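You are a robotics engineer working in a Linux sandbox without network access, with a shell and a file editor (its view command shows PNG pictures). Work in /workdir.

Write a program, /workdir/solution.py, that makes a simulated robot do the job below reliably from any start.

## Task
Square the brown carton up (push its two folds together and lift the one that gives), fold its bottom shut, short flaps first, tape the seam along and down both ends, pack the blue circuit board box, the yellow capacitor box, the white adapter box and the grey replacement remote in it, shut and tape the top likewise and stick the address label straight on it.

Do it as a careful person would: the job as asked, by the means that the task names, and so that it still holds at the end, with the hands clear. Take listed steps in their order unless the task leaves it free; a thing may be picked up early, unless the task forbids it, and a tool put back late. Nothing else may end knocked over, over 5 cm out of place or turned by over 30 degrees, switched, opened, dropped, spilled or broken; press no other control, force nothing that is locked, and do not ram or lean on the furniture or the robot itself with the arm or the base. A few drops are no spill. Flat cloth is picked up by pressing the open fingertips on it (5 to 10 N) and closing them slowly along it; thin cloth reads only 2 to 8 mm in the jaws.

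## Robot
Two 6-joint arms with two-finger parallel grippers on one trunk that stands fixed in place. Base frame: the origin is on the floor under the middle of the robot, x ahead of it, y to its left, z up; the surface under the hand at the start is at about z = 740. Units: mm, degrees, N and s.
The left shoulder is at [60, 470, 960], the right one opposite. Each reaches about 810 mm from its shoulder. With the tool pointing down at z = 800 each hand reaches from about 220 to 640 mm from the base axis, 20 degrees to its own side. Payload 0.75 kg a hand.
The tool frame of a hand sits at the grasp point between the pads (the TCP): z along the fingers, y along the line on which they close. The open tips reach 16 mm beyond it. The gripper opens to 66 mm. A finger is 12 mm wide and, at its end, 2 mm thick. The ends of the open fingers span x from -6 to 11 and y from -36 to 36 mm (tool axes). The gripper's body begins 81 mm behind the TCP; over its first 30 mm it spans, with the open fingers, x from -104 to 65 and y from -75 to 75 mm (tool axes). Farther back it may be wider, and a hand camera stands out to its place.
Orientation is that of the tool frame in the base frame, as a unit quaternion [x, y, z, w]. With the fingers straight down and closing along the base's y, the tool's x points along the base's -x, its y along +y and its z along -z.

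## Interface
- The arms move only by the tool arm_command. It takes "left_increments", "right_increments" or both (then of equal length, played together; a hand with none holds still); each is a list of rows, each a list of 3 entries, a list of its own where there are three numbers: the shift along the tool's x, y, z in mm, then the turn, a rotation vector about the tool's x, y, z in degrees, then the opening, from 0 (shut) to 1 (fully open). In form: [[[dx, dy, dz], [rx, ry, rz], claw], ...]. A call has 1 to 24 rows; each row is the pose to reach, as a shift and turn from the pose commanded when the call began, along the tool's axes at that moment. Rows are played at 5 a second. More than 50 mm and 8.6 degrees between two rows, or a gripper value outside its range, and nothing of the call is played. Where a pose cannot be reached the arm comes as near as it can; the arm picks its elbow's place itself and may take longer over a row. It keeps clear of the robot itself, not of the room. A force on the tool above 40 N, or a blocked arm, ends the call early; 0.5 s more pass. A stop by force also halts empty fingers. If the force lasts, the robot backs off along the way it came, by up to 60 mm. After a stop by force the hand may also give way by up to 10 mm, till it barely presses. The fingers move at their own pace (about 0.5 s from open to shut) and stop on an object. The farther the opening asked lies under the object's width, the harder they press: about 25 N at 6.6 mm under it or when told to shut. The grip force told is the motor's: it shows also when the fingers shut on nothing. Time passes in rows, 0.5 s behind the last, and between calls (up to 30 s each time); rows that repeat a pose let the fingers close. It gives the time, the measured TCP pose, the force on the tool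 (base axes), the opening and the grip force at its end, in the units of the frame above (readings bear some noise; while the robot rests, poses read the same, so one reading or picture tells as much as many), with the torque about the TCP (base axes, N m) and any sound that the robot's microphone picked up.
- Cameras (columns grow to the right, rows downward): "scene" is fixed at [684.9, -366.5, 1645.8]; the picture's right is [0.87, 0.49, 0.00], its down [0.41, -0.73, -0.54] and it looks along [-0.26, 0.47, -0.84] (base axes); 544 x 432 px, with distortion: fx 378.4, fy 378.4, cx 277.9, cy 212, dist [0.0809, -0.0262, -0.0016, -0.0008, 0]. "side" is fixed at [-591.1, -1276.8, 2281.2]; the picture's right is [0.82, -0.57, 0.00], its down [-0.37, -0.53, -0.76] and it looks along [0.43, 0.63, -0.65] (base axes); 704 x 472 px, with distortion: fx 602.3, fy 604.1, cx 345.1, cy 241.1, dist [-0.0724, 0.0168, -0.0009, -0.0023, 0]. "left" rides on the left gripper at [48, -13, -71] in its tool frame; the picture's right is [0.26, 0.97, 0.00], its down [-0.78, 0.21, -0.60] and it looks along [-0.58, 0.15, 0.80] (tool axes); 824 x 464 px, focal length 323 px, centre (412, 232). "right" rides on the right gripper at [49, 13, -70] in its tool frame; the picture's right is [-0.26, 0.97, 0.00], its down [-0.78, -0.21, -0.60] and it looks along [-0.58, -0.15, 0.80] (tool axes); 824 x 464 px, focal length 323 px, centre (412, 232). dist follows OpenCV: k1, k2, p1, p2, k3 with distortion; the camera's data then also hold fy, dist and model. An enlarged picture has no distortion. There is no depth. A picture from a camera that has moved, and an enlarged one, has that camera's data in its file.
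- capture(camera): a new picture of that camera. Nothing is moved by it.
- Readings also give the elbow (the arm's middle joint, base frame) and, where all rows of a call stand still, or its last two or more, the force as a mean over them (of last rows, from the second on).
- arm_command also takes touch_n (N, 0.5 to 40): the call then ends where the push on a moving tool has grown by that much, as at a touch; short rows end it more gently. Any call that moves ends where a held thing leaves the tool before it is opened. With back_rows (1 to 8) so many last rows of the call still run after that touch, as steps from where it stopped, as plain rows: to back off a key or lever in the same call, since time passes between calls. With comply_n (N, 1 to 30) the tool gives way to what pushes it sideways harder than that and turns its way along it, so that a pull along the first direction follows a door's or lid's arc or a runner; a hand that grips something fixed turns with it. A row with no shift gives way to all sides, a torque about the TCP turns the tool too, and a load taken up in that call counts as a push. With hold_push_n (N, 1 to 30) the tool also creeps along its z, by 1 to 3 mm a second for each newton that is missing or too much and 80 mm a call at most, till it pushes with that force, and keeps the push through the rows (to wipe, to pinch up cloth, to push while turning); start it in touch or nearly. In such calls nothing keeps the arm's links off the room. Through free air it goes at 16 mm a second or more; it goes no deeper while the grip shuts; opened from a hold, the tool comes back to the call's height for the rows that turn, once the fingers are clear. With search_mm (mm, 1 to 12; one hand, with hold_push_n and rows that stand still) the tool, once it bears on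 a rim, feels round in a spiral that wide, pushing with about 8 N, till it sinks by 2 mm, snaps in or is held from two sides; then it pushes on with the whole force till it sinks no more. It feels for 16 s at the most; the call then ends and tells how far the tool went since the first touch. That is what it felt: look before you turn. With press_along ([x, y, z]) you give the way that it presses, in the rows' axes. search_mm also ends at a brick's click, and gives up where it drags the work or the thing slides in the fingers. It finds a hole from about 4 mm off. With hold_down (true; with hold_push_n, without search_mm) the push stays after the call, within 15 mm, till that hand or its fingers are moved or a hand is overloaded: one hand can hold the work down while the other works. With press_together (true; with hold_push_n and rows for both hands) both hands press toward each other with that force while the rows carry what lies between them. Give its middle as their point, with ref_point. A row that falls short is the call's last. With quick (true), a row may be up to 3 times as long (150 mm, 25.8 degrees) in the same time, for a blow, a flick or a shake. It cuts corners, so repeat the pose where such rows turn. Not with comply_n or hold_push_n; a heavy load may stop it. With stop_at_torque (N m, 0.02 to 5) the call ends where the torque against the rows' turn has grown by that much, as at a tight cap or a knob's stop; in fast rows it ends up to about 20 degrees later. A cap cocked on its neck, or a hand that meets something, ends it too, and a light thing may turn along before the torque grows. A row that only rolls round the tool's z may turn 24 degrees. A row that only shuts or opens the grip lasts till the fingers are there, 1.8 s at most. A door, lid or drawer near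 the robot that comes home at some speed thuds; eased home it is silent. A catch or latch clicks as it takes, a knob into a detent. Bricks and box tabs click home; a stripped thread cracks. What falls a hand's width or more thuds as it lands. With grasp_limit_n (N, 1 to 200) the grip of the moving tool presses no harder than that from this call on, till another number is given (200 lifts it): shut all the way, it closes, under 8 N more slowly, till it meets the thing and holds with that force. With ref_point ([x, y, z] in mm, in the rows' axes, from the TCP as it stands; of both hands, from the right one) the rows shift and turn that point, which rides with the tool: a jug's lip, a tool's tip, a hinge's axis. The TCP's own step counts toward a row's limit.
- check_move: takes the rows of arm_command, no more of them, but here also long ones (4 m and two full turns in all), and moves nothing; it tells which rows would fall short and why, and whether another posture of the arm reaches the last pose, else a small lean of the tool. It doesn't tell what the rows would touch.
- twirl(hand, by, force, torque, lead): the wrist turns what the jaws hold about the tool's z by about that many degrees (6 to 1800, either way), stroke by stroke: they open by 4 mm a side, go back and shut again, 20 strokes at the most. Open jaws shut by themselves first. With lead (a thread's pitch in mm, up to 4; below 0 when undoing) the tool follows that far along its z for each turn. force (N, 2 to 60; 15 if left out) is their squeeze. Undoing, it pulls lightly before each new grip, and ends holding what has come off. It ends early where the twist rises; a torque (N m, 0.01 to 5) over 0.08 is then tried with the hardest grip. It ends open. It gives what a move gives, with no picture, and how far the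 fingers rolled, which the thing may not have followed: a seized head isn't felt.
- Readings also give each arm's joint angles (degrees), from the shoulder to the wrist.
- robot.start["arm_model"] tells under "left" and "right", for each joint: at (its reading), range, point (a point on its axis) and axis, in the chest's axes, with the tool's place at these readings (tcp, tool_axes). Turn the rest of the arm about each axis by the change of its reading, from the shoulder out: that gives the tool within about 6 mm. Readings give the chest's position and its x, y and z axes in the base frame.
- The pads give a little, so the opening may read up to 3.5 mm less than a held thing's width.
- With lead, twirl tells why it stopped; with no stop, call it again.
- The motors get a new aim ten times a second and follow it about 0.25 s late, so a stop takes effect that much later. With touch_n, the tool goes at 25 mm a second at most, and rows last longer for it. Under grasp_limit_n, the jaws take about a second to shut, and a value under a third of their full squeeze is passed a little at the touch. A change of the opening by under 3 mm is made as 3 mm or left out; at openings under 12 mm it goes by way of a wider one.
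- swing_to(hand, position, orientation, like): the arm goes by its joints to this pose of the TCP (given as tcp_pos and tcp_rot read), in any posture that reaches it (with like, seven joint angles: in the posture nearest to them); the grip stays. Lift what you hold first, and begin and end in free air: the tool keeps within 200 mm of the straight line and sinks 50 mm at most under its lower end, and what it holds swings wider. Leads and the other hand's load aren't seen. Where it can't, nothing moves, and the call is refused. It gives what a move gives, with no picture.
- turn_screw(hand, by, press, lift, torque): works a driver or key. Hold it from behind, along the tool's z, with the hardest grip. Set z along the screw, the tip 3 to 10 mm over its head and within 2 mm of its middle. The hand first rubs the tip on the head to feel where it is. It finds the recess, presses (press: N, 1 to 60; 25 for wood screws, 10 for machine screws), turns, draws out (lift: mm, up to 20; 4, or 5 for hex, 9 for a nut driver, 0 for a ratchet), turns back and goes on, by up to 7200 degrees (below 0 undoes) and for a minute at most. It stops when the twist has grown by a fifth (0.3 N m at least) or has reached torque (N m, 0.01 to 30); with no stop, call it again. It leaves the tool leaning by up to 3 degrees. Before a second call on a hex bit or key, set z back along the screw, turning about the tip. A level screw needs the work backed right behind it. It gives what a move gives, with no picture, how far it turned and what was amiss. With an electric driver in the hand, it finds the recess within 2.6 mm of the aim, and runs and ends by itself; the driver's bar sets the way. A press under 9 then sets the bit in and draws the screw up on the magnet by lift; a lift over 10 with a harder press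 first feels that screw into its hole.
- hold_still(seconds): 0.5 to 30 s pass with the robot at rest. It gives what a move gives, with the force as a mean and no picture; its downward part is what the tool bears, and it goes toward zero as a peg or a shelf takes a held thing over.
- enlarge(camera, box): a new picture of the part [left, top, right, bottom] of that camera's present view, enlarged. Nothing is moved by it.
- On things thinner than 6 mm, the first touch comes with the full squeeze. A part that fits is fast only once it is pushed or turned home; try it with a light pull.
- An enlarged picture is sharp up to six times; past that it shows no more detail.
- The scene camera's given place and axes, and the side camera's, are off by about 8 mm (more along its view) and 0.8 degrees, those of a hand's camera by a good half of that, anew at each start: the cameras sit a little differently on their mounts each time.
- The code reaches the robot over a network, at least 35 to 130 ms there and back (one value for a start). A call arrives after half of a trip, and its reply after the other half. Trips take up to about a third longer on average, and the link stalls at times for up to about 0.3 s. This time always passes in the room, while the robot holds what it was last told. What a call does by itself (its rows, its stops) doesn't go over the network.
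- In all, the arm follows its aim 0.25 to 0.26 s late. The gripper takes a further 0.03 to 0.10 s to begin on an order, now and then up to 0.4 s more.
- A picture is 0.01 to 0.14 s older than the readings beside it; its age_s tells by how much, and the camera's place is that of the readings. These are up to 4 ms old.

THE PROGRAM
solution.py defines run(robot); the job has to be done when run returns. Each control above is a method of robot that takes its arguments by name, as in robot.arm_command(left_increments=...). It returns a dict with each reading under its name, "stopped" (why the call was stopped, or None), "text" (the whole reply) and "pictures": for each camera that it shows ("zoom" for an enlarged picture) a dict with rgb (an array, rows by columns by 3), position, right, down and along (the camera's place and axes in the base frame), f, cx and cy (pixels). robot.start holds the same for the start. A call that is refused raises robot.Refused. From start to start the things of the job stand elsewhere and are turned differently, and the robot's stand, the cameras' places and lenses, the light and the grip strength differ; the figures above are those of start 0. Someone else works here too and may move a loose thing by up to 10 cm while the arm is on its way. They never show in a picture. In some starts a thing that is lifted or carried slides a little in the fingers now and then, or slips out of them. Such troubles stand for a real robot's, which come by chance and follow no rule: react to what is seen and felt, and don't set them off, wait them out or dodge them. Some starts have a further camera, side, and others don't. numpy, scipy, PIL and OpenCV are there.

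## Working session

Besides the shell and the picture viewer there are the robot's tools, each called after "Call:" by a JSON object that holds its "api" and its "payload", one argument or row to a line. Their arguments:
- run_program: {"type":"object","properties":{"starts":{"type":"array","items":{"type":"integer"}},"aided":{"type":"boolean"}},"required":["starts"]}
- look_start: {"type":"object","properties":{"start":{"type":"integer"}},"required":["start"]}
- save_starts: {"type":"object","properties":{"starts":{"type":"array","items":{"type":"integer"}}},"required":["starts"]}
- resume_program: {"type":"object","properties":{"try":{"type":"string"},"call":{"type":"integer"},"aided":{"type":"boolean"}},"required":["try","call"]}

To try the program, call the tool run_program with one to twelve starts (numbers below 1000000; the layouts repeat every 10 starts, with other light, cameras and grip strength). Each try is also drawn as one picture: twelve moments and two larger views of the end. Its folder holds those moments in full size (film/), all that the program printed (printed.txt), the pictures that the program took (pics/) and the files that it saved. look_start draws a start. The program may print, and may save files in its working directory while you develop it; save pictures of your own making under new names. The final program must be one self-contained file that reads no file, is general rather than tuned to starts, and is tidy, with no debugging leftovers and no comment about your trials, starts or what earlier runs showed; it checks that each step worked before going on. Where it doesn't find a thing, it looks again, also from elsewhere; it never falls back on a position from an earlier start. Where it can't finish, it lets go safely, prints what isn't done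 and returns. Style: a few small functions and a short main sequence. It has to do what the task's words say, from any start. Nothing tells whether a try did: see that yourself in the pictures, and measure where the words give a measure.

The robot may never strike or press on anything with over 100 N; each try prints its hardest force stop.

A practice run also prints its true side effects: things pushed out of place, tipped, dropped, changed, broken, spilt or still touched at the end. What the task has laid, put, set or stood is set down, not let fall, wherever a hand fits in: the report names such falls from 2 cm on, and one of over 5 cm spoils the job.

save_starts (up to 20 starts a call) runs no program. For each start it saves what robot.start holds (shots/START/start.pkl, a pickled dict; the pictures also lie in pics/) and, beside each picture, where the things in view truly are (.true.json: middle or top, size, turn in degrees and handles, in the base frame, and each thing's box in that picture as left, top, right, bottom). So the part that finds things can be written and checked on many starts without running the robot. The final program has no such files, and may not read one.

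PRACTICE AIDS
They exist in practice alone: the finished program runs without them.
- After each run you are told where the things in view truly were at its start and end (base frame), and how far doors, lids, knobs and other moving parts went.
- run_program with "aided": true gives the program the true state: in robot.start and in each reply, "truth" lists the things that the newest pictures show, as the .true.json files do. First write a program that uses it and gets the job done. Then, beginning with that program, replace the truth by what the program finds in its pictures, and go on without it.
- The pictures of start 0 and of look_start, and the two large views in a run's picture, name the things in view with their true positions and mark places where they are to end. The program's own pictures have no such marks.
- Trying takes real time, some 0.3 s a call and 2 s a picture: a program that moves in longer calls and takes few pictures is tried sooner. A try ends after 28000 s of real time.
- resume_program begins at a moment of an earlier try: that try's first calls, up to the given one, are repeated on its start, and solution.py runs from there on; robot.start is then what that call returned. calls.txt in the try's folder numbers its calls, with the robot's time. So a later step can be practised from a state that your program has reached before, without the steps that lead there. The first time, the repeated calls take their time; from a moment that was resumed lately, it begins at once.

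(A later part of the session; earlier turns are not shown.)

Call:
{"api": "run_program", "payload": {
  "starts": [50,51,52,53,54,55,56,57,58,59,41,44],
  "aided": true
}}

```text
start 50: the program ran to its end; ended at 1904 s after 900 calls; force stops 0; side effects: none; picture: runs/077_start50/film.png
truly, at the start (base frame, mm): brown carton middle [383.0, 173.0, 742.0], turned -71.0 degrees; blue circuit board box middle [421.0, 536.0, 753.0], turned 1.0 degrees; brown carton inside top [341.0, 158.0, 818.0], turned -71.0 degrees; yellow capacitor box middle [404.0, 434.0, 755.0], turned -85.0 degrees; white adapter box middle [517.0, 406.0, 757.0], turned -98.0 degrees; grey replacement remote middle [389.0, -308.0, 749.0], turned -174.0 degrees; address label middle [603.0, 457.0, 815.0], turned -85.0 degrees; brown carton back bottom flap middle [348.0, 2.0, 751.0], turned to 0.0 degrees (shut 90.0, open 0.0); brown carton front bottom flap middle [299.0, 144.0, 742.0], turned to 0.0 degrees (shut 90.0, open 0.0); brown carton back wall middle [432.0, 31.0, 751.0], turned to 178.0 degrees (shut 90.0, open 0.0); brown carton left bottom flap middle [292.0, 178.0, 748.0], turned to 0.0 degrees (shut 90.0, open 0.0); brown carton left wall middle [372.0, 206.0, 748.0], turned to 2.0 degrees (shut 90.0, open 0.0); brown carton back top flap middle [516.0, 60.0, 751.0], turned to 0.0 degrees (shut 90.0, open 0.0); red tape gun middle [474.0, -123.0, 769.0], turned -7.0 degrees; brown carton right top flap middle [524.0, 25.0, 744.0], turned to -0.0 degrees (shut 90.0, open 0.0); brown carton front top flap middle [468.0, 201.0, 742.0], turned to 0.0 degrees (shut 90.0, open 0.0)
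truly, at the end (base frame, mm): brown carton middle [459.0, 48.0, 792.0], turned 180.0 degrees; blue circuit board box middle [454.0, 126.0, 756.0], turned -90.0 degrees; brown carton inside top [459.0, 125.0, 748.0], turned 180.0 degrees; yellow capacitor box middle [526.0, 125.0, 762.0], turned -90.0 degrees; white adapter box middle [383.0, 145.0, 764.0], turned -96.0 degrees; grey replacement remote middle [461.0, 120.0, 789.0], turned 179.0 degrees; address label middle [458.0, 89.0, 845.0], turned -89.0 degrees; brown carton back top flap middle [453.0, 163.0, 843.0], turned to 90.1 degrees (shut 90.0, open 0.0); brown carton right top flap middle [382.0, 126.0, 839.0], turned to 89.9 degrees (shut 90.0, open 0.0); green polish jar middle [322.0, -538.0, 769.0], turned -90.0 degrees; brown carton back wall middle [453.0, 201.0, 792.0], turned to 92.3 degrees (shut 90.0, open 0.0); red screen brush middle [318.0, -478.0, 785.0], turned -90.0 degrees; brown carton front top flap middle [459.0, 86.0, 843.0], turned to 90.2 degrees (shut 90.0, open 0.0); brown carton left top flap middle [529.0, 123.0, 839.0], turned to 89.9 degrees (shut 90.0, open 0.0); brown carton right wall middle [344.0, 125.0, 792.0], turned to 87.7 degrees (shut 90.0, open 0.0); brown carton back bottom flap middle [453.0, 163.0, 742.0], turned to 90.0 degrees (shut 90.0, open 0.0)
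truly, parts that move: brown carton back bottom flap turns from 90 (shut) to 0 (open) degrees: 0 at the start, -2.5 to 90.4 on the way, 90 at the end; brown carton front bottom flap turns from 90 (shut) to 0 (open) degrees: 0 at the start, -1.4 to 90.4 on the way, 90 at the end; brown carton back wall turns from 90 (shut) to 0 (open) degrees: 178 at the start, 45 to 178 on the way, 92.3 at the end; brown carton left bottom flap turns from 90 (shut) to 0 (open) degrees: 0 at the start, 0 to 151 on the way, 89.7 at the end; brown carton left wall turns from 90 (shut) to 0 (open) degrees: 2 at the start, 2 to 135 on the way, 87.7 at the end; brown carton back top flap turns from 90 (shut) to 0 (open) degrees: 0 at the start, -92.7 to 90.3 on the way, 90.1 at the end; brown carton right top flap turns from 90 (shut) to 0 (open) degrees: -0 at the start, -66.9 to 119.9 on the way, 89.9 at the end; brown carton front top flap turns from 90 (shut) to 0 (open) degrees: 0 at the start, -93.6 to 90.3 on the way, 90.2 at the end

start 51: the program ran to its end; ended at 2258 s after 1072 calls; force stops 0; side effects: none; picture: runs/077_start51/film.png
truly, at the start (base frame, mm): brown carton middle [434.0, 219.0, 742.0], turned -74.0 degrees; blue circuit board box middle [373.0, 432.0, 753.0], turned -88.0 degrees; brown carton inside top [391.0, 206.0, 818.0], turned -74.0 degrees; yellow capacitor box middle [481.0, 403.0, 755.0], turned 22.0 degrees; white adapter box middle [512.0, 499.0, 757.0], turned 15.0 degrees; grey replacement remote middle [482.0, -283.0, 749.0], turned -173.0 degrees; address label middle [688.0, 494.0, 815.0], turned -123.0 degrees; brown carton back bottom flap middle [391.0, 50.0, 751.0], turned to 0.0 degrees (shut 90.0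, open 0.0); brown carton right bottom flap middle [405.0, 18.0, 744.0], turned to -0.0 degrees (shut 90.0, open 0.0); brown carton back wall middle [477.0, 75.0, 751.0], turned to 178.0 degrees (shut 90.0, open 0.0); brown carton front bottom flap middle [349.0, 194.0, 742.0], turned to 0.0 degrees (shut 90.0, open 0.0); brown carton right wall middle [487.0, 41.0, 744.0], turned to 2.0 degrees (shut 90.0, open 0.0); brown carton left bottom flap middle [343.0, 229.0, 748.0], turned to 0.0 degrees (shut 90.0, open 0.0); red tape gun middle [497.0, -147.0, 769.0], turned 11.0 degrees; brown carton left wall middle [424.0, 253.0, 748.0], turned to 2.0 degrees (shut 90.0, open 0.0); brown carton back top flap middle [562.0, 101.0, 751.0], turned to 0.0 degrees (shut 90.0, open 0.0)
truly, at the end (base frame, mm): brown carton middle [451.0, 49.0, 792.0], turned 180.0 degrees; blue circuit board box middle [448.0, 129.0, 756.0], turned -90.0 degrees; brown carton inside top [451.0, 126.0, 748.0], turned 180.0 degrees; yellow capacitor box middle [518.0, 129.0, 762.0], turned -91.0 degrees; white adapter box middle [374.0, 127.0, 764.0], turned -90.0 degrees; grey replacement remote middle [452.0, 118.0, 789.0], turned 180.0 degrees; address label middle [450.0, 92.0, 845.0], turned -93.0 degrees; brown carton back top flap middle [445.0, 164.0, 843.0], turned to 90.1 degrees (shut 90.0, open 0.0); brown carton right top flap middle [374.0, 128.0, 839.0], turned to 89.9 degrees (shut 90.0, open 0.0); brown carton back wall middle [445.0, 203.0, 792.0], turned to 92.5 degrees (shut 90.0, open 0.0); green polish jar middle [372.0, -538.0, 769.0], turned -90.0 degrees; red screen brush middle [368.0, -478.0, 785.0], turned -90.0 degrees; brown carton front top flap middle [451.0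, 87.0, 843.0], turned to 90.2 degrees (shut 90.0, open 0.0); brown carton left top flap middle [522.0, 124.0, 839.0], turned to 89.9 degrees (shut 90.0, open 0.0); brown carton right wall middle [336.0, 126.0, 792.0], turned to 87.5 degrees (shut 90.0, open 0.0); brown carton back bottom flap middle [445.0, 164.0, 742.0], turned to 90.0 degrees (shut 90.0, open 0.0)
truly, parts that move: brown carton back bottom flap turns from 90 (shut) to 0 (open) degrees: 0 at the start, -2.9 to 90.4 on the way, 90 at the end; brown carton right bottom flap turns from 90 (shut) to 0 (open) degrees: -0 at the start, -0 to 152.5 on the way, 89.7 at the end; brown carton back wall turns from 90 (shut) to 0 (open) degrees: 178 at the start, 45 to 178 on the way, 92.5 at the end; brown carton front bottom flap turns from 90 (shut) to 0 (open) degrees: 0 at the start, -1.4 to 90.4 on the way, 90 at the end; brown carton right wall turns from 90 (shut) to 0 (open) degrees: 2 at the start, 2 to 135 on the way, 87.5 at the end; brown carton left bottom flap turns from 90 (shut) to 0 (open) degrees: 0 at the start, -0.5 to 147.6 on the way, 89.7 at the end; brown carton left wall turns from 90 (shut) to 0 (open) degrees: 2 at the start, 2 to 135 on the way, 87.5 at the end; brown carton back top flap turns from 90 (shut) to 0 (open) degrees: 0 at the start, -94.3 to 90.8 on the way, 90.1 at the end

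start 52: the program ran to its end; ended at 2159 s after 1038 calls; force stops 0; side effects: none; picture: runs/077_start52/film.png
truly, at the start (base frame, mm): brown carton middle [502.0, 225.0, 742.0], turned -111.0 degrees; blue circuit board box middle [407.0, 483.0, 753.0], turned -96.0 degrees; brown carton inside top [460.0, 241.0, 818.0], turned -111.0 degrees; yellow capacitor box middle [521.0, 541.0, 755.0], turned 51.0 degrees; white adapter box middle [526.0, 425.0, 757.0], turned -94.0 degrees; grey replacement remote middle [469.0, -316.0, 749.0], turned 173.0 degrees; address label middle [679.0, 530.0, 815.0], turned -93.0 degrees; brown carton right bottom flap middle [357.0, 82.0, 744.0], turned to -0.0 degrees (shut 90.0, open 0.0); brown carton back bottom flap middle [366.0, 116.0, 751.0], turned to 0.0 degrees (shut 90.0, open 0.0); brown carton right wall middle [436.0, 52.0, 744.0], turned to 2.0 degrees (shut 90.0, open 0.0); brown carton back wall middle [449.0, 85.0, 751.0], turned to 178.0 degrees (shut 90.0, open 0.0); brown carton left bottom flap middle [435.0, 288.0, 748.0], turned to 0.0 degrees (shut 90.0, open 0.0); brown carton right top flap middle [516.0, 22.0, 744.0], turned to -0.0 degrees (shut 90.0, open 0.0); brown carton back top flap middle [532.0, 53.0, 751.0], turned to 0.0 degrees (shut 90.0, open 0.0); brown carton front bottom flap middle [419.0, 256.0, 742.0], turned to 0.0 degrees (shut 90.0, open 0.0); brown carton left wall middle [514.0, 258.0, 748.0], turned to 2.0 degrees (shut 90.0, open 0.0)
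truly, at the end (base frame, mm): brown carton middle [445.0, 48.0, 792.0], turned -180.0 degrees; blue circuit board box middle [441.0, 128.0, 756.0], turned -89.0 degrees; brown carton inside top [444.0, 125.0, 748.0], turned -180.0 degrees; yellow capacitor box middle [510.0, 125.0, 762.0], turned 88.0 degrees; white adapter box middle [371.0, 126.0, 764.0], turned -90.0 degrees; grey replacement remote middle [448.0, 114.0, 789.0], turned 179.0 degrees; address label middle [445.0, 94.0, 845.0], turned -89.0 degrees; brown carton back top flap middle [438.0, 163.0, 843.0], turned to 90.1 degrees (shut 90.0, open 0.0); brown carton right top flap middle [368.0, 126.0, 839.0], turned to 89.9 degrees (shut 90.0, open 0.0); green polish jar middle [372.0, -538.0, 769.0], turned -90.0 degrees; brown carton back wall middle [438.0, 202.0, 792.0], turned to 92.4 degrees (shut 90.0, open 0.0); red screen brush middle [368.0, -478.0, 785.0], turned -90.0 degrees; brown carton left top flap middle [515.0, 124.0, 839.0], turned to 89.9 degrees (shut 90.0, open 0.0); brown carton front top flap middle [444.0, 86.0, 843.0], turned to 90.2 degrees (shut 90.0, open 0.0); brown carton right wall middle [329.0, 124.0, 792.0], turned to 87.6 degrees (shut 90.0, open 0.0); brown carton back bottom flap middle [438.0, 163.0, 742.0], turned to 90.0 degrees (shut 90.0, open 0.0)
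truly, parts that move: brown carton right bottom flap turns from 90 (shut) to 0 (open) degrees: -0 at the start, -0 to 151.9 on the way, 89.7 at the end; brown carton back bottom flap turns from 90 (shut) to 0 (open) degrees: 0 at the start, -3 to 90.4 on the way, 90 at the end; brown carton right wall turns from 90 (shut) to 0 (open) degrees: 2 at the start, 2 to 135 on the way, 87.6 at the end; brown carton back wall turns from 90 (shut) to 0 (open) degrees: 178 at the start, 45 to 178 on the way, 92.4 at the end; brown carton left bottom flap turns from 90 (shut) to 0 (open) degrees: 0 at the start, 0 to 145.3 on the way, 89.7 at the end; brown carton right top flap turns from 90 (shut) to 0 (open) degrees: -0 at the start, -67.3 to 119.9 on the way, 89.9 at the end; brown carton back top flap turns from 90 (shut) to 0 (open) degrees: 0 at the start, -93.3 to 90.8 on the way, 90.1 at the end; brown carton front bottom flap turns from 90 (shut) to 0 (open) degrees: 0 at the start, -1.4 to 90.4 on the way, 90 at the end

start 53: the program ran to its end; ended at 1931 s after 922 calls; force stops 0; side effects: none; picture: runs/077_start53/film.png
truly, at the start (base frame, mm): brown carton middle [421.0, 206.0, 742.0], turned -83.0 degrees; blue circuit board box middle [354.0, 543.0, 753.0], turned 30.0 degrees; brown carton inside top [376.0, 201.0, 818.0], turned -83.0 degrees; yellow capacitor box middle [340.0, 414.0, 755.0], turned -103.0 degrees; white adapter box middle [496.0, 416.0, 757.0], turned -49.0 degrees; grey replacement remote middle [451.0, -303.0, 749.0], turned -15.0 degrees; address label middle [614.0, 496.0, 815.0], turned -73.0 degrees; brown carton back bottom flap middle [350.0, 47.0, 751.0], turned to 0.0 degrees (shut 90.0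, open 0.0); brown carton right bottom flap middle [358.0, 13.0, 744.0], turned to -0.0 degrees (shut 90.0, open 0.0); brown carton back wall middle [438.0, 57.0, 751.0], turned to 178.0 degrees (shut 90.0, open 0.0); brown carton right wall middle [442.0, 22.0, 744.0], turned to 2.0 degrees (shut 90.0, open 0.0); brown carton front bottom flap middle [333.0, 196.0, 742.0], turned to 0.0 degrees (shut 90.0, open 0.0); brown carton left bottom flap middle [332.0, 231.0, 748.0], turned to 0.0 degrees (shut 90.0, open 0.0); red tape gun middle [466.0, -152.0, 769.0], turned 0.0 degrees; brown carton right top flap middle [527.0, 32.0, 744.0], turned to -0.0 degrees (shut 90.0, open 0.0); brown carton back top flap middle [526.0, 68.0, 751.0], turned to 0.0 degrees (shut 90.0, open 0.0)
truly, at the end (base frame, mm): brown carton middle [451.0, 40.0, 792.0], turned 180.0 degrees; blue circuit board box middle [447.0, 118.0, 756.0], turned -90.0 degrees; brown carton inside top [451.0, 117.0, 748.0], turned 180.0 degrees; yellow capacitor box middle [522.0, 119.0, 762.0], turned -90.0 degrees; grey replacement remote middle [442.0, 109.0, 789.0], turned 0.0 degrees; address label middle [453.0, 84.0, 845.0], turned -89.0 degrees; brown carton back top flap middle [445.0, 156.0, 843.0], turned to 90.1 degrees (shut 90.0, open 0.0); green polish jar middle [322.0, -538.0, 769.0], turned -90.0 degrees; red screen brush middle [318.0, -478.0, 785.0], turned -90.0 degrees; brown carton right top flap middle [375.0, 119.0, 839.0], turned to 89.9 degrees (shut 90.0, open 0.0); brown carton back wall middle [445.0, 194.0, 792.0], turned to 92.3 degrees (shut 90.0, open 0.0); brown carton front top flap middle [451.0, 79.0, 843.0], turned to 90.2 degrees (shut 90.0, open 0.0); brown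 carton left top flap middle [522.0, 116.0, 839.0], turned to 89.9 degrees (shut 90.0, open 0.0); brown carton right wall middle [336.0, 117.0, 792.0], turned to 87.7 degrees (shut 90.0, open 0.0); brown carton back bottom flap middle [445.0, 156.0, 742.0], turned to 90.0 degrees (shut 90.0, open 0.0); brown carton left wall middle [560.0, 117.0, 792.0], turned to 87.7 degrees (shut 90.0, open 0.0)
truly, parts that move: brown carton back bottom flap turns from 90 (shut) to 0 (open) degrees: 0 at the start, -2.5 to 90.4 on the way, 90 at the end; brown carton right bottom flap turns from 90 (shut) to 0 (open) degrees: -0 at the start, -0 to 152.5 on the way, 89.7 at the end; brown carton back wall turns from 90 (shut) to 0 (open) degrees: 178 at the start, 45 to 178 on the way, 92.3 at the end; brown carton right wall turns from 90 (shut) to 0 (open) degrees: 2 at the start, 2 to 135 on the way, 87.7 at the end; brown carton front bottom flap turns from 90 (shut) to 0 (open) degrees: 0 at the start, -1.5 to 90.4 on the way, 90 at the end; brown carton left bottom flap turns from 90 (shut) to 0 (open) degrees: 0 at the start, 0 to 143.1 on the way, 89.7 at the end; brown carton right top flap turns from 90 (shut) to 0 (open) degrees: -0 at the start, -68.6 to 119.9 on the way, 89.9 at the end; brown carton back top flap turns from 90 (shut) to 0 (open) degrees: 0 at the start, -92.9 to 90.7 on the way, 90.1 at the end

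start 54: the program ran to its end; ended at 1925 s after 911 calls; force stops 0; side effects: none; picture: runs/077_start54/film.png
truly, at the start (base frame, mm): brown carton middle [345.0, 217.0, 742.0], turned -85.0 degrees; blue circuit board box middle [347.0, 505.0, 753.0], turned 112.0 degrees; brown carton inside top [301.0, 213.0, 818.0], turned -85.0 degrees; yellow capacitor box middle [499.0, 377.0, 755.0], turned 68.0 degrees; white adapter box middle [491.0, 510.0, 757.0], turned -87.0 degrees; grey replacement remote middle [446.0, -278.0, 749.0], turned -151.0 degrees; address label middle [638.0, 473.0, 815.0], turned -58.0 degrees; brown carton back bottom flap middle [270.0, 60.0, 751.0], turned to 0.0 degrees (shut 90.0, open 0.0); brown carton back wall middle [359.0, 68.0, 751.0], turned to 178.0 degrees (shut 90.0, open 0.0); brown carton back top flap middle [447.0, 76.0, 751.0], turned to 0.0 degrees (shut 90.0, open 0.0); brown carton front bottom flap middle [257.0, 209.0, 742.0], turned to 0.0 degrees (shut 90.0, open 0.0); red tape gun middle [414.0, -108.0, 769.0], turned -6.0 degrees; brown carton left bottom flap middle [258.0, 245.0, 748.0], turned to 0.0 degrees (shut 90.0, open 0.0); brown carton left wall middle [342.0, 252.0, 748.0], turned to 2.0 degrees (shut 90.0, open 0.0); brown carton front top flap middle [434.0, 225.0, 742.0], turned to 0.0 degrees (shut 90.0, open 0.0); brown carton left top flap middle [427.0, 260.0, 748.0], turned to 0.0 degrees (shut 90.0, open 0.0)
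truly, at the end (base frame, mm): brown carton middle [458.0, 49.0, 792.0], turned -180.0 degrees; blue circuit board box middle [452.0, 130.0, 756.0], turned 91.0 degrees; brown carton inside top [457.0, 125.0, 748.0], turned -180.0 degrees; white adapter box middle [385.0, 128.0, 764.0], turned -88.0 degrees; grey replacement remote middle [459.0, 119.0, 789.0], turned 180.0 degrees; address label middle [456.0, 92.0, 845.0], turned -89.0 degrees; brown carton back top flap middle [450.0, 164.0, 843.0], turned to 90.1 degrees (shut 90.0, open 0.0); green polish jar middle [272.0, -538.0, 769.0], turned -90.0 degrees; red screen brush middle [268.0, -478.0, 785.0], turned -90.0 degrees; brown carton right top flap middle [380.0, 126.0, 839.0], turned to 89.9 degrees (shut 90.0, open 0.0); brown carton back wall middle [450.0, 202.0, 792.0], turned to 92.5 degrees (shut 90.0, open 0.0); brown carton front top flap middle [457.0, 87.0, 843.0], turned to 90.2 degrees (shut 90.0, open 0.0); brown carton left top flap middle [527.0, 125.0, 839.0], turned to 89.9 degrees (shut 90.0, open 0.0); brown carton right wall middle [342.0, 125.0, 792.0], turned to 87.5 degrees (shut 90.0, open 0.0); brown carton back bottom flap middle [450.0, 164.0, 742.0], turned to 90.0 degrees (shut 90.0, open 0.0); screen care caddy middle [452.0, -465.0, 755.0], turned -90.0 degrees
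truly, parts that move: brown carton back bottom flap turns from 90 (shut) to 0 (open) degrees: 0 at the start, -2.7 to 90.4 on the way, 90 at the end; brown carton back wall turns from 90 (shut) to 0 (open) degrees: 178 at the start, 45 to 178 on the way, 92.5 at the end; brown carton back top flap turns from 90 (shut) to 0 (open) degrees: 0 at the start, -90.6 to 90.3 on the way, 90.1 at the end; brown carton front bottom flap turns from 90 (shut) to 0 (open) degrees: 0 at the start, -1.5 to 90.4 on the way, 90 at the end; brown carton left bottom flap turns from 90 (shut) to 0 (open) degrees: 0 at the start, 0 to 146.7 on the way, 89.7 at the end; brown carton left wall turns from 90 (shut) to 0 (open) degrees: 2 at the start, 2 to 135 on the way, 87.5 at the end; brown carton front top flap turns from 90 (shut) to 0 (open) degrees: 0 at the start, -95.9 to 90.3 on the way, 90.2 at the end; brown carton left top flap turns from 90 (shut) to 0 (open) degrees: 0 at the start, -66 to 122.5 on the way, 89.9 at the end

start 55: the program ran to its end; ended at 2139 s after 1042 calls; force stops 0; side effects: none; picture: runs/077_start55/film.png
truly, at the start (base frame, mm): brown carton middle [492.0, 212.0, 742.0], turned -87.0 degrees; blue circuit board box middle [491.0, 544.0, 753.0], turned 179.0 degrees; brown carton inside top [448.0, 209.0, 818.0], turned -87.0 degrees; yellow capacitor box middle [354.0, 436.0, 755.0], turned 43.0 degrees; white adapter box middle [509.0, 400.0, 757.0], turned -35.0 degrees; grey replacement remote middle [486.0, -249.0, 749.0], turned -179.0 degrees; address label middle [654.0, 465.0, 815.0], turned -111.0 degrees; brown carton back bottom flap middle [411.0, 57.0, 751.0], turned to 0.0 degrees (shut 90.0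, open 0.0); brown carton left bottom flap middle [405.0, 242.0, 748.0], turned to 0.0 degrees (shut 90.0, open 0.0); red tape gun middle [462.0, -118.0, 769.0], turned 9.0 degrees; brown carton back wall middle [500.0, 62.0, 751.0], turned to 178.0 degrees (shut 90.0, open 0.0); brown carton left wall middle [490.0, 247.0, 748.0], turned to 2.0 degrees (shut 90.0, open 0.0); brown carton front bottom flap middle [403.0, 207.0, 742.0], turned to 0.0 degrees (shut 90.0, open 0.0); brown carton left top flap middle [575.0, 251.0, 748.0], turned to 0.0 degrees (shut 90.0, open 0.0); label feeder middle [678.0, 456.0, 777.0], turned -111.0 degrees; brown carton back top flap middle [588.0, 66.0, 751.0], turned to 0.0 degrees (shut 90.0, open 0.0)
truly, at the end (base frame, mm): brown carton middle [459.0, 43.0, 792.0], turned 180.0 degrees; blue circuit board box middle [458.0, 120.0, 756.0], turned 91.0 degrees; brown carton inside top [459.0, 120.0, 748.0], turned 180.0 degrees; yellow capacitor box middle [527.0, 119.0, 762.0], turned 88.0 degrees; white adapter box middle [389.0, 119.0, 764.0], turned -90.0 degrees; grey replacement remote middle [460.0, 108.0, 789.0], turned -180.0 degrees; address label middle [458.0, 88.0, 845.0], turned -90.0 degrees; brown carton back top flap middle [453.0, 158.0, 843.0], turned to 90.1 degrees (shut 90.0, open 0.0); green polish jar middle [322.0, -538.0, 769.0], turned -90.0 degrees; red screen brush middle [318.0, -478.0, 785.0], turned -90.0 degrees; brown carton right top flap middle [382.0, 122.0, 839.0], turned to 89.9 degrees (shut 90.0, open 0.0); brown carton back wall middle [453.0, 197.0, 792.0], turned to 92.4 degrees (shut 90.0, open 0.0); brown carton front top flap middle [459.0, 81.0, 843.0], turned to 90.2 degrees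 (shut 90.0, open 0.0); brown carton left top flap middle [530.0, 118.0, 839.0], turned to 89.9 degrees (shut 90.0, open 0.0); brown carton right wall middle [344.0, 120.0, 792.0], turned to 87.6 degrees (shut 90.0, open 0.0); brown carton back bottom flap middle [453.0, 158.0, 742.0], turned to 90.0 degrees (shut 90.0, open 0.0)
truly, parts that move: brown carton back bottom flap turns from 90 (shut) to 0 (open) degrees: 0 at the start, -2.9 to 90.4 on the way, 90 at the end; brown carton left bottom flap turns from 90 (shut) to 0 (open) degrees: 0 at the start, -1.1 to 148.4 on the way, 89.7 at the end; brown carton back wall turns from 90 (shut) to 0 (open) degrees: 178 at the start, 45 to 178 on the way, 92.4 at the end; brown carton left wall turns from 90 (shut) to 0 (open) degrees: 2 at the start, 2 to 135 on the way, 87.6 at the end; brown carton front bottom flap turns from 90 (shut) to 0 (open) degrees: 0 at the start, -1.4 to 90.4 on the way, 90 at the end; brown carton left top flap turns from 90 (shut) to 0 (open) degrees: 0 at the start, -71.3 to 122.6 on the way, 89.9 at the end; brown carton back top flap turns from 90 (shut) to 0 (open) degrees: 0 at the start, -93.1 to 90.8 on the way, 90.1 at the end; brown carton front top flap turns from 90 (shut) to 0 (open) degrees: 0 at the start, -98.7 to 90.4 on the way, 90.2 at the end

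start 56: the program ran to its end; ended at 2004 s after 928 calls; force stops 0; side effects: none; picture: runs/077_start56/film.png
truly, at the start (base frame, mm): brown carton middle [522.0, 225.0, 742.0], turned -95.0 degrees; blue circuit board box middle [369.0, 466.0, 753.0], turned -83.0 degrees; brown carton inside top [477.0, 229.0, 818.0], turned -95.0 degrees; yellow capacitor box middle [471.0, 470.0, 755.0], turned -104.0 degrees; white adapter box middle [558.0, 489.0, 757.0], turned -82.0 degrees; grey replacement remote middle [599.0, -285.0, 749.0], turned -13.0 degrees; address label middle [664.0, 526.0, 815.0], turned -114.0 degrees; brown carton back bottom flap middle [419.0, 84.0, 751.0], turned to 0.0 degrees (shut 90.0, open 0.0); brown carton right bottom flap middle [420.0, 49.0, 744.0], turned to -0.0 degrees (shut 90.0, open 0.0); brown carton back wall middle [508.0, 76.0, 751.0], turned to 178.0 degrees (shut 90.0, open 0.0); brown carton right wall middle [504.0, 41.0, 744.0], turned to 2.0 degrees (shut 90.0, open 0.0); brown carton front bottom flap middle [433.0, 234.0, 742.0], turned to 0.0 degrees (shut 90.0, open 0.0); brown carton left bottom flap middle [441.0, 268.0, 748.0], turned to 0.0 degrees (shut 90.0, open 0.0); red tape gun middle [512.0, -128.0, 769.0], turned -13.0 degrees; brown carton back top flap middle [596.0, 67.0, 751.0], turned to 0.0 degrees (shut 90.0, open 0.0); brown carton left wall middle [525.0, 260.0, 748.0], turned to 2.0 degrees (shut 90.0, open 0.0)
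truly, at the end (base frame, mm): brown carton middle [449.0, 41.0, 792.0], turned 179.0 degrees; blue circuit board box middle [448.0, 121.0, 756.0], turned -91.0 degrees; brown carton inside top [449.0, 118.0, 748.0], turned 179.0 degrees; white adapter box middle [373.0, 135.0, 764.0], turned -87.0 degrees; grey replacement remote middle [442.0, 111.0, 789.0], turned -1.0 degrees; address label middle [450.0, 87.0, 845.0], turned -92.0 degrees; brown carton back top flap middle [447.0, 157.0, 843.0], turned to 90.1 degrees (shut 90.0, open 0.0); green polish jar middle [372.0, -538.0, 769.0], turned -90.0 degrees; brown carton right top flap middle [374.0, 120.0, 839.0], turned to 89.9 degrees (shut 90.0, open 0.0); brown carton back wall middle [447.0, 195.0, 792.0], turned to 91.1 degrees (shut 90.0, open 0.0); red screen brush middle [368.0, -478.0, 785.0], turned -90.0 degrees; brown carton front top flap middle [449.0, 80.0, 843.0], turned to 90.2 degrees (shut 90.0, open 0.0); brown carton left top flap middle [522.0, 117.0, 839.0], turned to 89.9 degrees (shut 90.0, open 0.0); brown carton right wall middle [336.0, 119.0, 792.0], turned to 88.9 degrees (shut 90.0, open 0.0); brown carton back bottom flap middle [447.0, 157.0, 742.0], turned to 90.0 degrees (shut 90.0, open 0.0); brown carton right bottom flap middle [374.0, 120.0, 745.0], turned to 89.7 degrees (shut 90.0, open 0.0)
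truly, parts that move: brown carton back bottom flap turns from 90 (shut) to 0 (open) degrees: 0 at the start, -2.5 to 90.5 on the way, 90 at the end; brown carton right bottom flap turns from 90 (shut) to 0 (open) degrees: -0 at the start, -0 to 152.9 on the way, 89.7 at the end; brown carton back wall turns from 90 (shut) to 0 (open) degrees: 178 at the start, 45 to 178 on the way, 91.1 at the end; brown carton right wall turns from 90 (shut) to 0 (open) degrees: 2 at the start, 2 to 135 on the way, 88.9 at the end; brown carton front bottom flap turns from 90 (shut) to 0 (open) degrees: 0 at the start, -1.5 to 90.6 on the way, 90 at the end; brown carton left bottom flap turns from 90 (shut) to 0 (open) degrees: 0 at the start, -0.8 to 142.5 on the way, 89.7 at the end; brown carton back top flap turns from 90 (shut) to 0 (open) degrees: 0 at the start, -92.7 to 91.1 on the way, 90.1 at the end; brown carton left wall turns from 90 (shut) to 0 (open) degrees: 2 at the start, 2 to 135 on the way, 88.9 at the end

start 57: the program ran to its end; ended at 2517 s after 1190 calls; force stops 0; side effects: none; picture: runs/077_start57/film.png
truly, at the start (base frame, mm): brown carton middle [452.0, 243.0, 742.0], turned -83.0 degrees; blue circuit board box middle [336.0, 538.0, 753.0], turned 1.0 degrees; brown carton inside top [408.0, 238.0, 818.0], turned -83.0 degrees; yellow capacitor box middle [385.0, 432.0, 755.0], turned 24.0 degrees; white adapter box middle [535.0, 427.0, 757.0], turned -117.0 degrees; grey replacement remote middle [392.0, -286.0, 749.0], turned -144.0 degrees; address label middle [645.0, 498.0, 815.0], turned -76.0 degrees; brown carton back bottom flap middle [382.0, 84.0, 751.0], turned to 0.0 degrees (shut 90.0, open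 0.0); brown carton back wall middle [470.0, 95.0, 751.0], turned to 178.0 degrees (shut 90.0, open 0.0); brown carton right wall middle [475.0, 60.0, 744.0], turned to 2.0 degrees (shut 90.0, open 0.0); brown carton front bottom flap middle [364.0, 233.0, 742.0], turned to 0.0 degrees (shut 90.0, open 0.0); red tape gun middle [439.0, -129.0, 769.0], turned -5.0 degrees; brown carton left bottom flap middle [364.0, 268.0, 748.0], turned to 0.0 degrees (shut 90.0, open 0.0); brown carton back top flap middle [558.0, 105.0, 751.0], turned to 0.0 degrees (shut 90.0, open 0.0); brown carton left wall middle [448.0, 278.0, 748.0], turned to 2.0 degrees (shut 90.0, open 0.0); brown carton front top flap middle [541.0, 254.0, 742.0], turned to 0.0 degrees (shut 90.0, open 0.0)
truly, at the end (base frame, mm): brown carton middle [455.0, 40.0, 792.0], turned 179.0 degrees; blue circuit board box middle [456.0, 116.0, 756.0], turned -91.0 degrees; brown carton inside top [456.0, 116.0, 748.0], turned 179.0 degrees; yellow capacitor box middle [528.0, 110.0, 762.0], turned -91.0 degrees; white adapter box middle [382.0, 114.0, 764.0], turned -89.0 degrees; grey replacement remote middle [459.0, 107.0, 789.0], turned 178.0 degrees; address label middle [458.0, 78.0, 845.0], turned -91.0 degrees; brown carton back top flap middle [450.0, 155.0, 843.0], turned to 90.1 degrees (shut 90.0, open 0.0); green polish jar middle [322.0, -538.0, 769.0], turned -90.0 degrees; red screen brush middle [318.0, -478.0, 785.0], turned -90.0 degrees; brown carton right top flap middle [379.0, 119.0, 839.0], turned to 89.9 degrees (shut 90.0, open 0.0); brown carton back wall middle [451.0, 193.0, 792.0], turned to 92.5 degrees (shut 90.0, open 0.0); brown carton left top flap middle [526.0, 114.0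, 839.0], turned to 89.9 degrees (shut 90.0, open 0.0); brown carton front top flap middle [455.0, 78.0, 843.0], turned to 90.2 degrees (shut 90.0, open 0.0); brown carton right wall middle [341.0, 118.0, 792.0], turned to 87.5 degrees (shut 90.0, open 0.0); brown carton back bottom flap middle [450.0, 155.0, 742.0], turned to 90.0 degrees (shut 90.0, open 0.0)
truly, parts that move: brown carton back bottom flap turns from 90 (shut) to 0 (open) degrees: 0 at the start, -2.5 to 90.4 on the way, 90 at the end; brown carton back wall turns from 90 (shut) to 0 (open) degrees: 178 at the start, 45 to 178 on the way, 92.5 at the end; brown carton right wall turns from 90 (shut) to 0 (open) degrees: 2 at the start, 2 to 135 on the way, 87.5 at the end; brown carton front bottom flap turns from 90 (shut) to 0 (open) degrees: 0 at the start, -1.5 to 90.4 on the way, 90 at the end; brown carton left bottom flap turns from 90 (shut) to 0 (open) degrees: 0 at the start, 0 to 142.1 on the way, 89.7 at the end; brown carton back top flap turns from 90 (shut) to 0 (open) degrees: 0 at the start, -91.4 to 90.3 on the way, 90.1 at the end; brown carton left wall turns from 90 (shut) to 0 (open) degrees: 2 at the start, 2 to 135 on the way, 87.5 at the end; brown carton front top flap turns from 90 (shut) to 0 (open) degrees: 0 at the start, -92.5 to 90.3 on the way, 90.2 at the end

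start 58: the program ran to its end; ended at 2093 s after 1000 calls; force stops 0; side effects: none; picture: runs/077_start58/film.png
truly, at the start (base frame, mm): brown carton middle [412.0, 220.0, 742.0], turned -91.0 degrees; blue circuit board box middle [409.0, 531.0, 753.0], turned -24.0 degrees; brown carton inside top [367.0, 221.0, 818.0], turned -91.0 degrees; yellow capacitor box middle [395.0, 392.0, 755.0], turned -31.0 degrees; white adapter box middle [513.0, 410.0, 757.0], turned -62.0 degrees; grey replacement remote middle [383.0, -254.0, 749.0], turned 172.0 degrees; address label middle [653.0, 489.0, 815.0], turned -105.0 degrees; brown carton right bottom flap middle [325.0, 36.0, 744.0], turned to -0.0 degrees (shut 90.0, open 0.0); brown carton back bottom flap middle [321.0, 71.0, 751.0], turned to 0.0 degrees (shut 90.0, open 0.0); brown carton right wall middle [410.0, 35.0, 744.0], turned to 2.0 degrees (shut 90.0, open 0.0); brown carton back wall middle [410.0, 70.0, 751.0], turned to 178.0 degrees (shut 90.0, open 0.0); red tape gun middle [442.0, -139.0, 769.0], turned 0.0 degrees; brown carton right top flap middle [494.0, 34.0, 744.0], turned to -0.0 degrees (shut 90.0, open 0.0); brown carton back top flap middle [499.0, 69.0, 751.0], turned to 0.0 degrees (shut 90.0, open 0.0); brown carton front bottom flap middle [323.0, 221.0, 742.0], turned to 0.0 degrees (shut 90.0, open 0.0); brown carton left bottom flap middle [327.0, 256.0, 748.0], turned to 0.0 degrees (shut 90.0, open 0.0)
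truly, at the end (base frame, mm): brown carton middle [461.0, 42.0, 792.0], turned -180.0 degrees; blue circuit board box middle [456.0, 117.0, 756.0], turned -91.0 degrees; brown carton inside top [460.0, 118.0, 748.0], turned -180.0 degrees; yellow capacitor box middle [527.0, 118.0, 762.0], turned -90.0 degrees; white adapter box middle [385.0, 117.0, 764.0], turned -91.0 degrees; grey replacement remote middle [462.0, 110.0, 789.0], turned 180.0 degrees; address label middle [460.0, 88.0, 845.0], turned -90.0 degrees; brown carton back top flap middle [454.0, 157.0, 843.0], turned to 90.1 degrees (shut 90.0, open 0.0); green polish jar middle [322.0, -538.0, 769.0], turned -90.0 degrees; red screen brush middle [318.0, -478.0, 785.0], turned -90.0 degrees; brown carton right top flap middle [383.0, 120.0, 839.0], turned to 89.9 degrees (shut 90.0, open 0.0); brown carton back wall middle [453.0, 195.0, 792.0], turned to 92.5 degrees (shut 90.0, open 0.0); brown carton left top flap middle [531.0, 117.0, 839.0], turned to 89.9 degrees (shut 90.0, open 0.0); brown carton front top flap middle [460.0, 80.0, 843.0], turned to 90.2 degrees (shut 90.0, open 0.0); brown carton right wall middle [345.0, 118.0, 792.0], turned to 87.5 degrees (shut 90.0, open 0.0); brown carton back bottom flap middle [454.0, 157.0, 742.0], turned to 90.0 degrees (shut 90.0, open 0.0)
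truly, parts that move: brown carton right bottom flap turns from 90 (shut) to 0 (open) degrees: -0 at the start, -0 to 152.1 on the way, 89.7 at the end; brown carton back bottom flap turns from 90 (shut) to 0 (open) degrees: 0 at the start, -3.1 to 90.4 on the way, 90 at the end; brown carton right wall turns from 90 (shut) to 0 (open) degrees: 2 at the start, 2 to 135 on the way, 87.5 at the end; brown carton back wall turns from 90 (shut) to 0 (open) degrees: 178 at the start, 45 to 178 on the way, 92.5 at the end; brown carton right top flap turns from 90 (shut) to 0 (open) degrees: -0 at the start, -71 to 119.9 on the way, 89.9 at the end; brown carton back top flap turns from 90 (shut) to 0 (open) degrees: 0 at the start, -92.9 to 90.7 on the way, 90.1 at the end; brown carton front bottom flap turns from 90 (shut) to 0 (open) degrees: 0 at the start, -1.5 to 90.4 on the way, 90 at the end; brown carton left bottom flap turns from 90 (shut) to 0 (open) degrees: 0 at the start, -0.1 to 149.1 on the way, 89.7 at the end

start 59: the program ran to its end; ended at 2100 s after 1009 calls; force stops 0; side effects: none; picture: runs/077_start59/film.png
truly, at the start (base frame, mm): brown carton middle [502.0, 215.0, 742.0], turned -90.0 degrees; blue circuit board box middle [363.0, 502.0, 753.0], turned -114.0 degrees; brown carton inside top [457.0, 215.0, 818.0], turned -90.0 degrees; yellow capacitor box middle [492.0, 550.0, 755.0], turned -37.0 degrees; white adapter box middle [484.0, 421.0, 757.0], turned -75.0 degrees; grey replacement remote middle [468.0, -314.0, 749.0], turned 9.0 degrees; address label middle [672.0, 475.0, 815.0], turned -90.0 degrees; brown carton back bottom flap middle [413.0, 65.0, 751.0], turned to 0.0 degrees (shut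 90.0, open 0.0); brown carton right bottom flap middle [417.0, 30.0, 744.0], turned to -0.0 degrees (shut 90.0, open 0.0); brown carton back wall middle [502.0, 65.0, 751.0], turned to 178.0 degrees (shut 90.0, open 0.0); brown carton right wall middle [502.0, 30.0, 744.0], turned to 2.0 degrees (shut 90.0, open 0.0); brown carton front bottom flap middle [413.0, 215.0, 742.0], turned to 0.0 degrees (shut 90.0, open 0.0); brown carton left bottom flap middle [417.0, 250.0, 748.0], turned to 0.0 degrees (shut 90.0, open 0.0); red tape gun middle [511.0, -140.0, 769.0], turned 0.0 degrees; brown carton left wall middle [502.0, 250.0, 748.0], turned to 2.0 degrees (shut 90.0, open 0.0); brown carton right top flap middle [587.0, 30.0, 744.0], turned to -0.0 degrees (shut 90.0, open 0.0)
truly, at the end (base frame, mm): brown carton middle [454.0, 41.0, 792.0], turned 180.0 degrees; blue circuit board box middle [451.0, 117.0, 756.0], turned -90.0 degrees; brown carton inside top [454.0, 118.0, 748.0], turned 180.0 degrees; yellow capacitor box middle [522.0, 128.0, 762.0], turned -88.0 degrees; white adapter box middle [379.0, 117.0, 764.0], turned -91.0 degrees; grey replacement remote middle [449.0, 107.0, 789.0], turned -1.0 degrees; address label middle [455.0, 86.0, 845.0], turned -92.0 degrees; brown carton back top flap middle [450.0, 156.0, 843.0], turned to 90.1 degrees (shut 90.0, open 0.0); brown carton right top flap middle [378.0, 119.0, 839.0], turned to 89.9 degrees (shut 90.0, open 0.0); brown carton back wall middle [450.0, 195.0, 792.0], turned to 91.8 degrees (shut 90.0, open 0.0); green polish jar middle [372.0, -538.0, 769.0], turned -90.0 degrees; red screen brush middle [368.0, -478.0, 785.0], turned -90.0 degrees; brown carton left top flap middle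 [525.0, 116.0, 839.0], turned to 89.9 degrees (shut 90.0, open 0.0); brown carton front top flap middle [454.0, 79.0, 843.0], turned to 90.2 degrees (shut 90.0, open 0.0); brown carton right wall middle [340.0, 119.0, 792.0], turned to 88.2 degrees (shut 90.0, open 0.0); brown carton back bottom flap middle [450.0, 157.0, 742.0], turned to 90.0 degrees (shut 90.0, open 0.0)
truly, parts that move: brown carton back bottom flap turns from 90 (shut) to 0 (open) degrees: 0 at the start, -3.2 to 90.4 on the way, 90 at the end; brown carton right bottom flap turns from 90 (shut) to 0 (open) degrees: -0 at the start, -0 to 152 on the way, 89.7 at the end; brown carton back wall turns from 90 (shut) to 0 (open) degrees: 178 at the start, 45 to 178 on the way, 91.8 at the end; brown carton right wall turns from 90 (shut) to 0 (open) degrees: 2 at the start, 2 to 135 on the way, 88.2 at the end; brown carton front bottom flap turns from 90 (shut) to 0 (open) degrees: 0 at the start, -1.5 to 90.4 on the way, 90 at the end; brown carton left bottom flap turns from 90 (shut) to 0 (open) degrees: 0 at the start, -0.7 to 141.3 on the way, 89.7 at the end; brown carton left wall turns from 90 (shut) to 0 (open) degrees: 2 at the start, 2 to 135 on the way, 88.2 at the end; brown carton right top flap turns from 90 (shut) to 0 (open) degrees: -0 at the start, -68.6 to 119.9 on the way, 89.9 at the end

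start 41: the program ran to its end; ended at 2058 s after 970 calls; force stops 0; side effects: none; picture: runs/077_start41/film.png
truly, at the start (base frame, mm): brown carton middle [434.0, 219.0, 742.0], turned -74.0 degrees; blue circuit board box middle [373.0, 432.0, 753.0], turned -88.0 degrees; brown carton inside top [391.0, 206.0, 818.0], turned -74.0 degrees; yellow capacitor box middle [481.0, 403.0, 755.0], turned 22.0 degrees; white adapter box middle [512.0, 499.0, 757.0], turned 15.0 degrees; grey replacement remote middle [482.0, -283.0, 749.0], turned -173.0 degrees; address label middle [688.0, 494.0, 815.0], turned -123.0 degrees; brown carton back bottom flap middle [391.0, 50.0, 751.0], turned to 0.0 degrees (shut 90.0, open 0.0); brown carton right bottom flap middle [405.0, 18.0, 744.0], turned to -0.0 degrees (shut 90.0, open 0.0); brown carton front bottom flap middle [349.0, 194.0, 742.0], turned to 0.0 degrees (shut 90.0, open 0.0); brown carton left bottom flap middle [343.0, 229.0, 748.0], turned to 0.0 degrees (shut 90.0, open 0.0); brown carton back wall middle [477.0, 75.0, 751.0], turned to 178.0 degrees (shut 90.0, open 0.0); brown carton right wall middle [487.0, 41.0, 744.0], turned to 2.0 degrees (shut 90.0, open 0.0); brown carton left wall middle [424.0, 253.0, 748.0], turned to 2.0 degrees (shut 90.0, open 0.0); brown carton back top flap middle [562.0, 101.0, 751.0], turned to 0.0 degrees (shut 90.0, open 0.0); brown carton right top flap middle [568.0, 66.0, 744.0], turned to -0.0 degrees (shut 90.0, open 0.0)
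truly, at the end (base frame, mm): brown carton middle [449.0, 48.0, 792.0], turned 180.0 degrees; blue circuit board box middle [446.0, 128.0, 756.0], turned -91.0 degrees; brown carton inside top [449.0, 125.0, 748.0], turned 180.0 degrees; yellow capacitor box middle [521.0, 121.0, 762.0], turned -93.0 degrees; white adapter box middle [370.0, 128.0, 764.0], turned -91.0 degrees; grey replacement remote middle [449.0, 114.0, 789.0], turned 179.0 degrees; address label middle [451.0, 90.0, 845.0], turned -92.0 degrees; brown carton back top flap middle [443.0, 163.0, 843.0], turned to 90.0 degrees (shut 90.0, open 0.0); brown carton right top flap middle [373.0, 126.0, 839.0], turned to 89.9 degrees (shut 90.0, open 0.0); brown carton back wall middle [443.0, 201.0, 792.0], turned to 92.5 degrees (shut 90.0, open 0.0); green polish jar middle [372.0, -538.0, 769.0], turned -90.0 degrees; red screen brush middle [368.0, -478.0, 785.0], turned -90.0 degrees; brown carton front top flap middle [449.0, 86.0, 843.0], turned to 90.2 degrees (shut 90.0, open 0.0); brown carton left top flap middle [520.0, 123.0, 839.0], turned to 89.9 degrees (shut 90.0, open 0.0); brown carton right wall middle [334.0, 125.0, 792.0], turned to 87.5 degrees (shut 90.0, open 0.0); brown carton back bottom flap middle [443.0, 163.0, 742.0], turned to 90.0 degrees (shut 90.0, open 0.0)
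truly, parts that move: brown carton back bottom flap turns from 90 (shut) to 0 (open) degrees: 0 at the start, -3 to 90.4 on the way, 90 at the end; brown carton right bottom flap turns from 90 (shut) to 0 (open) degrees: -0 at the start, -0 to 152 on the way, 89.7 at the end; brown carton front bottom flap turns from 90 (shut) to 0 (open) degrees: 0 at the start, -1.5 to 90.4 on the way, 90 at the end; brown carton left bottom flap turns from 90 (shut) to 0 (open) degrees: 0 at the start, -1.5 to 146.7 on the way, 89.7 at the end; brown carton back wall turns from 90 (shut) to 0 (open) degrees: 178 at the start, 45 to 178 on the way, 92.5 at the end; brown carton right wall turns from 90 (shut) to 0 (open) degrees: 2 at the start, 2 to 135 on the way, 87.5 at the end; brown carton left wall turns from 90 (shut) to 0 (open) degrees: 2 at the start, 2 to 135 on the way, 87.5 at the end; brown carton back top flap turns from 90 (shut) to 0 (open) degrees: 0 at the start, -93.7 to 90.3 on the way, 90 at the end

start 44: the program ran to its end; ended at 1950 s after 912 calls; force stops 0; side effects: none; picture: runs/077_start44/film.png
truly, at the start (base frame, mm): brown carton middle [345.0, 217.0, 742.0], turned -85.0 degrees; blue circuit board box middle [347.0, 505.0, 753.0], turned 112.0 degrees; brown carton inside top [301.0, 213.0, 818.0], turned -85.0 degrees; yellow capacitor box middle [499.0, 377.0, 755.0], turned 68.0 degrees; white adapter box middle [491.0, 510.0, 757.0], turned -87.0 degrees; grey replacement remote middle [446.0, -278.0, 749.0], turned -151.0 degrees; address label middle [638.0, 473.0, 815.0], turned -58.0 degrees; brown carton right bottom flap middle [277.0, 25.0, 744.0], turned to -0.0 degrees (shut 90.0, open 0.0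); brown carton back bottom flap middle [270.0, 60.0, 751.0], turned to 0.0 degrees (shut 90.0, open 0.0); brown carton back wall middle [359.0, 68.0, 751.0], turned to 178.0 degrees (shut 90.0, open 0.0); red tape gun middle [414.0, -108.0, 769.0], turned -6.0 degrees; brown carton back top flap middle [447.0, 76.0, 751.0], turned to 0.0 degrees (shut 90.0, open 0.0); brown carton left wall middle [342.0, 252.0, 748.0], turned to 2.0 degrees (shut 90.0, open 0.0); brown carton left top flap middle [427.0, 260.0, 748.0], turned to 0.0 degrees (shut 90.0, open 0.0); brown carton front bottom flap middle [257.0, 209.0, 742.0], turned to 0.0 degrees (shut 90.0, open 0.0); brown carton left bottom flap middle [258.0, 245.0, 748.0], turned to 0.0 degrees (shut 90.0, open 0.0)
truly, at the end (base frame, mm): brown carton middle [459.0, 52.0, 792.0], turned -179.0 degrees; blue circuit board box middle [455.0, 132.0, 756.0], turned 91.0 degrees; brown carton inside top [457.0, 128.0, 748.0], turned -179.0 degrees; yellow capacitor box middle [524.0, 133.0, 762.0], turned 91.0 degrees; white adapter box middle [384.0, 129.0, 764.0], turned -90.0 degrees; grey replacement remote middle [461.0, 121.0, 789.0], turned -179.0 degrees; address label middle [458.0, 94.0, 845.0], turned -89.0 degrees; brown carton back top flap middle [450.0, 167.0, 843.0], turned to 90.0 degrees (shut 90.0, open 0.0); green polish jar middle [272.0, -538.0, 769.0], turned -90.0 degrees; red screen brush middle [268.0, -478.0, 785.0], turned -90.0 degrees; brown carton right top flap middle [380.0, 128.0, 839.0], turned to 89.9 degrees (shut 90.0, open 0.0); brown carton back wall middle [449.0, 205.0, 792.0], turned to 92.4 degrees (shut 90.0, open 0.0); brown carton front top flap middle [458.0, 90.0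, 843.0], turned to 90.2 degrees (shut 90.0, open 0.0); brown carton left top flap middle [528.0, 129.0, 839.0], turned to 89.9 degrees (shut 90.0, open 0.0); brown carton right wall middle [342.0, 126.0, 792.0], turned to 87.6 degrees (shut 90.0, open 0.0); brown carton back bottom flap middle [450.0, 167.0, 742.0], turned to 90.0 degrees (shut 90.0, open 0.0)
truly, parts that move: brown carton right bottom flap turns from 90 (shut) to 0 (open) degrees: -0 at the start, -0 to 152.3 on the way, 89.7 at the end; brown carton back bottom flap turns from 90 (shut) to 0 (open) degrees: 0 at the start, -2.6 to 90.4 on the way, 90 at the end; brown carton back wall turns from 90 (shut) to 0 (open) degrees: 178 at the start, 45 to 178 on the way, 92.4 at the end; brown carton back top flap turns from 90 (shut) to 0 (open) degrees: 0 at the start, -93.3 to 90.3 on the way, 90 at the end; brown carton left wall turns from 90 (shut) to 0 (open) degrees: 2 at the start, 2 to 135 on the way, 87.6 at the end; brown carton left top flap turns from 90 (shut) to 0 (open) degrees: 0 at the start, -68.7 to 122.4 on the way, 89.9 at the end; brown carton front bottom flap turns from 90 (shut) to 0 (open) degrees: 0 at the start, -1.5 to 90.4 on the way, 90 at the end; brown carton left bottom flap turns from 90 (shut) to 0 (open) degrees: 0 at the start, -1.5 to 146 on the way, 89.7 at the end
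```

```bash
cd /workdir/dev; cp -r src src_077; for d in ../runs/077_*; do echo "== $(basename $d) $(grep -c FORCED $d/log.txt) forced, $(grep -c ' drag ' $d/log.txt) drags, $(grep -c ' grasp ' $d/log.txt) grasps"; grep -E "^(RAISE|STOP|TROUBLE|TXT)" $d/log.txt | grep -v "heard: snap" | cut -c1-170 | head -8; done; for s in 53 54 56; do grep " down " ../runs/077_start$s/log.txt | grep -E "white|yellow" | tail -1 | grep -oE "(c|blue c|yellow|white |grey r)\[[^]]*\]y[^ ]*" | tr '\n' ' '; echo; done
```

```text
== 077_start41 0 forced, 0 drags, 4 grasps
== 077_start44 0 forced, 0 drags, 4 grasps
== 077_start50 0 forced, 0 drags, 4 grasps
TXT 199.2 right hand out of reach, approached as far as the arm can: row 13 (row 13: the arm would meet the robot's body; short by 3.0 mm an
== 077_start51 0 forced, 0 drags, 4 grasps
RAISE the tape is not seen all along the seam and down both ends ['_run_module_as_main', '_run_code', 'shut_and_tape']
== 077_start52 4 forced, 4 drags, 4 grasps
== 077_start53 0 forced, 0 drags, 4 grasps
== 077_start54 0 forced, 0 drags, 4 grasps
== 077_start55 4 forced, 4 drags, 4 grasps
== 077_start56 0 forced, 0 drags, 4 grasps
== 077_start57 0 forced, 0 drags, 4 grasps
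RAISE the roller does not get onto the top ['_run_module_as_main', '_run_code', 'shut_and_tape', 'lay_tape', 'tries']
RAISE the tape is not seen all along the seam and down both ends ['_run_module_as_main', '_run_code', 'shut_and_tape']
== 077_start58 4 forced, 4 drags, 4 grasps
== 077_start59 4 forced, 4 drags, 4 grasps
c[358 -50 792]y160t90 blue c[380  24 757]y-110.0t0 yellow[452  -1 762]y-110.0t0 white [314  52 764]y-110.0t0 grey r[372  19 794]y-21.0t8 
c[364 -39 792]y161t90 blue c[385  39 757]y72.0t0 yellow[449  14 762]y72.0t0 white [322  59 764]y-107.0t0 grey r[388  26 794]y161.0t9 
c[346 -48 792]y162t90 blue c[369  28 757]y-109.0t0 yellow[440   5 762]y-108.0t0 white [303  64 764]y-104.0t0 grey r[360  21 793]y-19.0t8 
```

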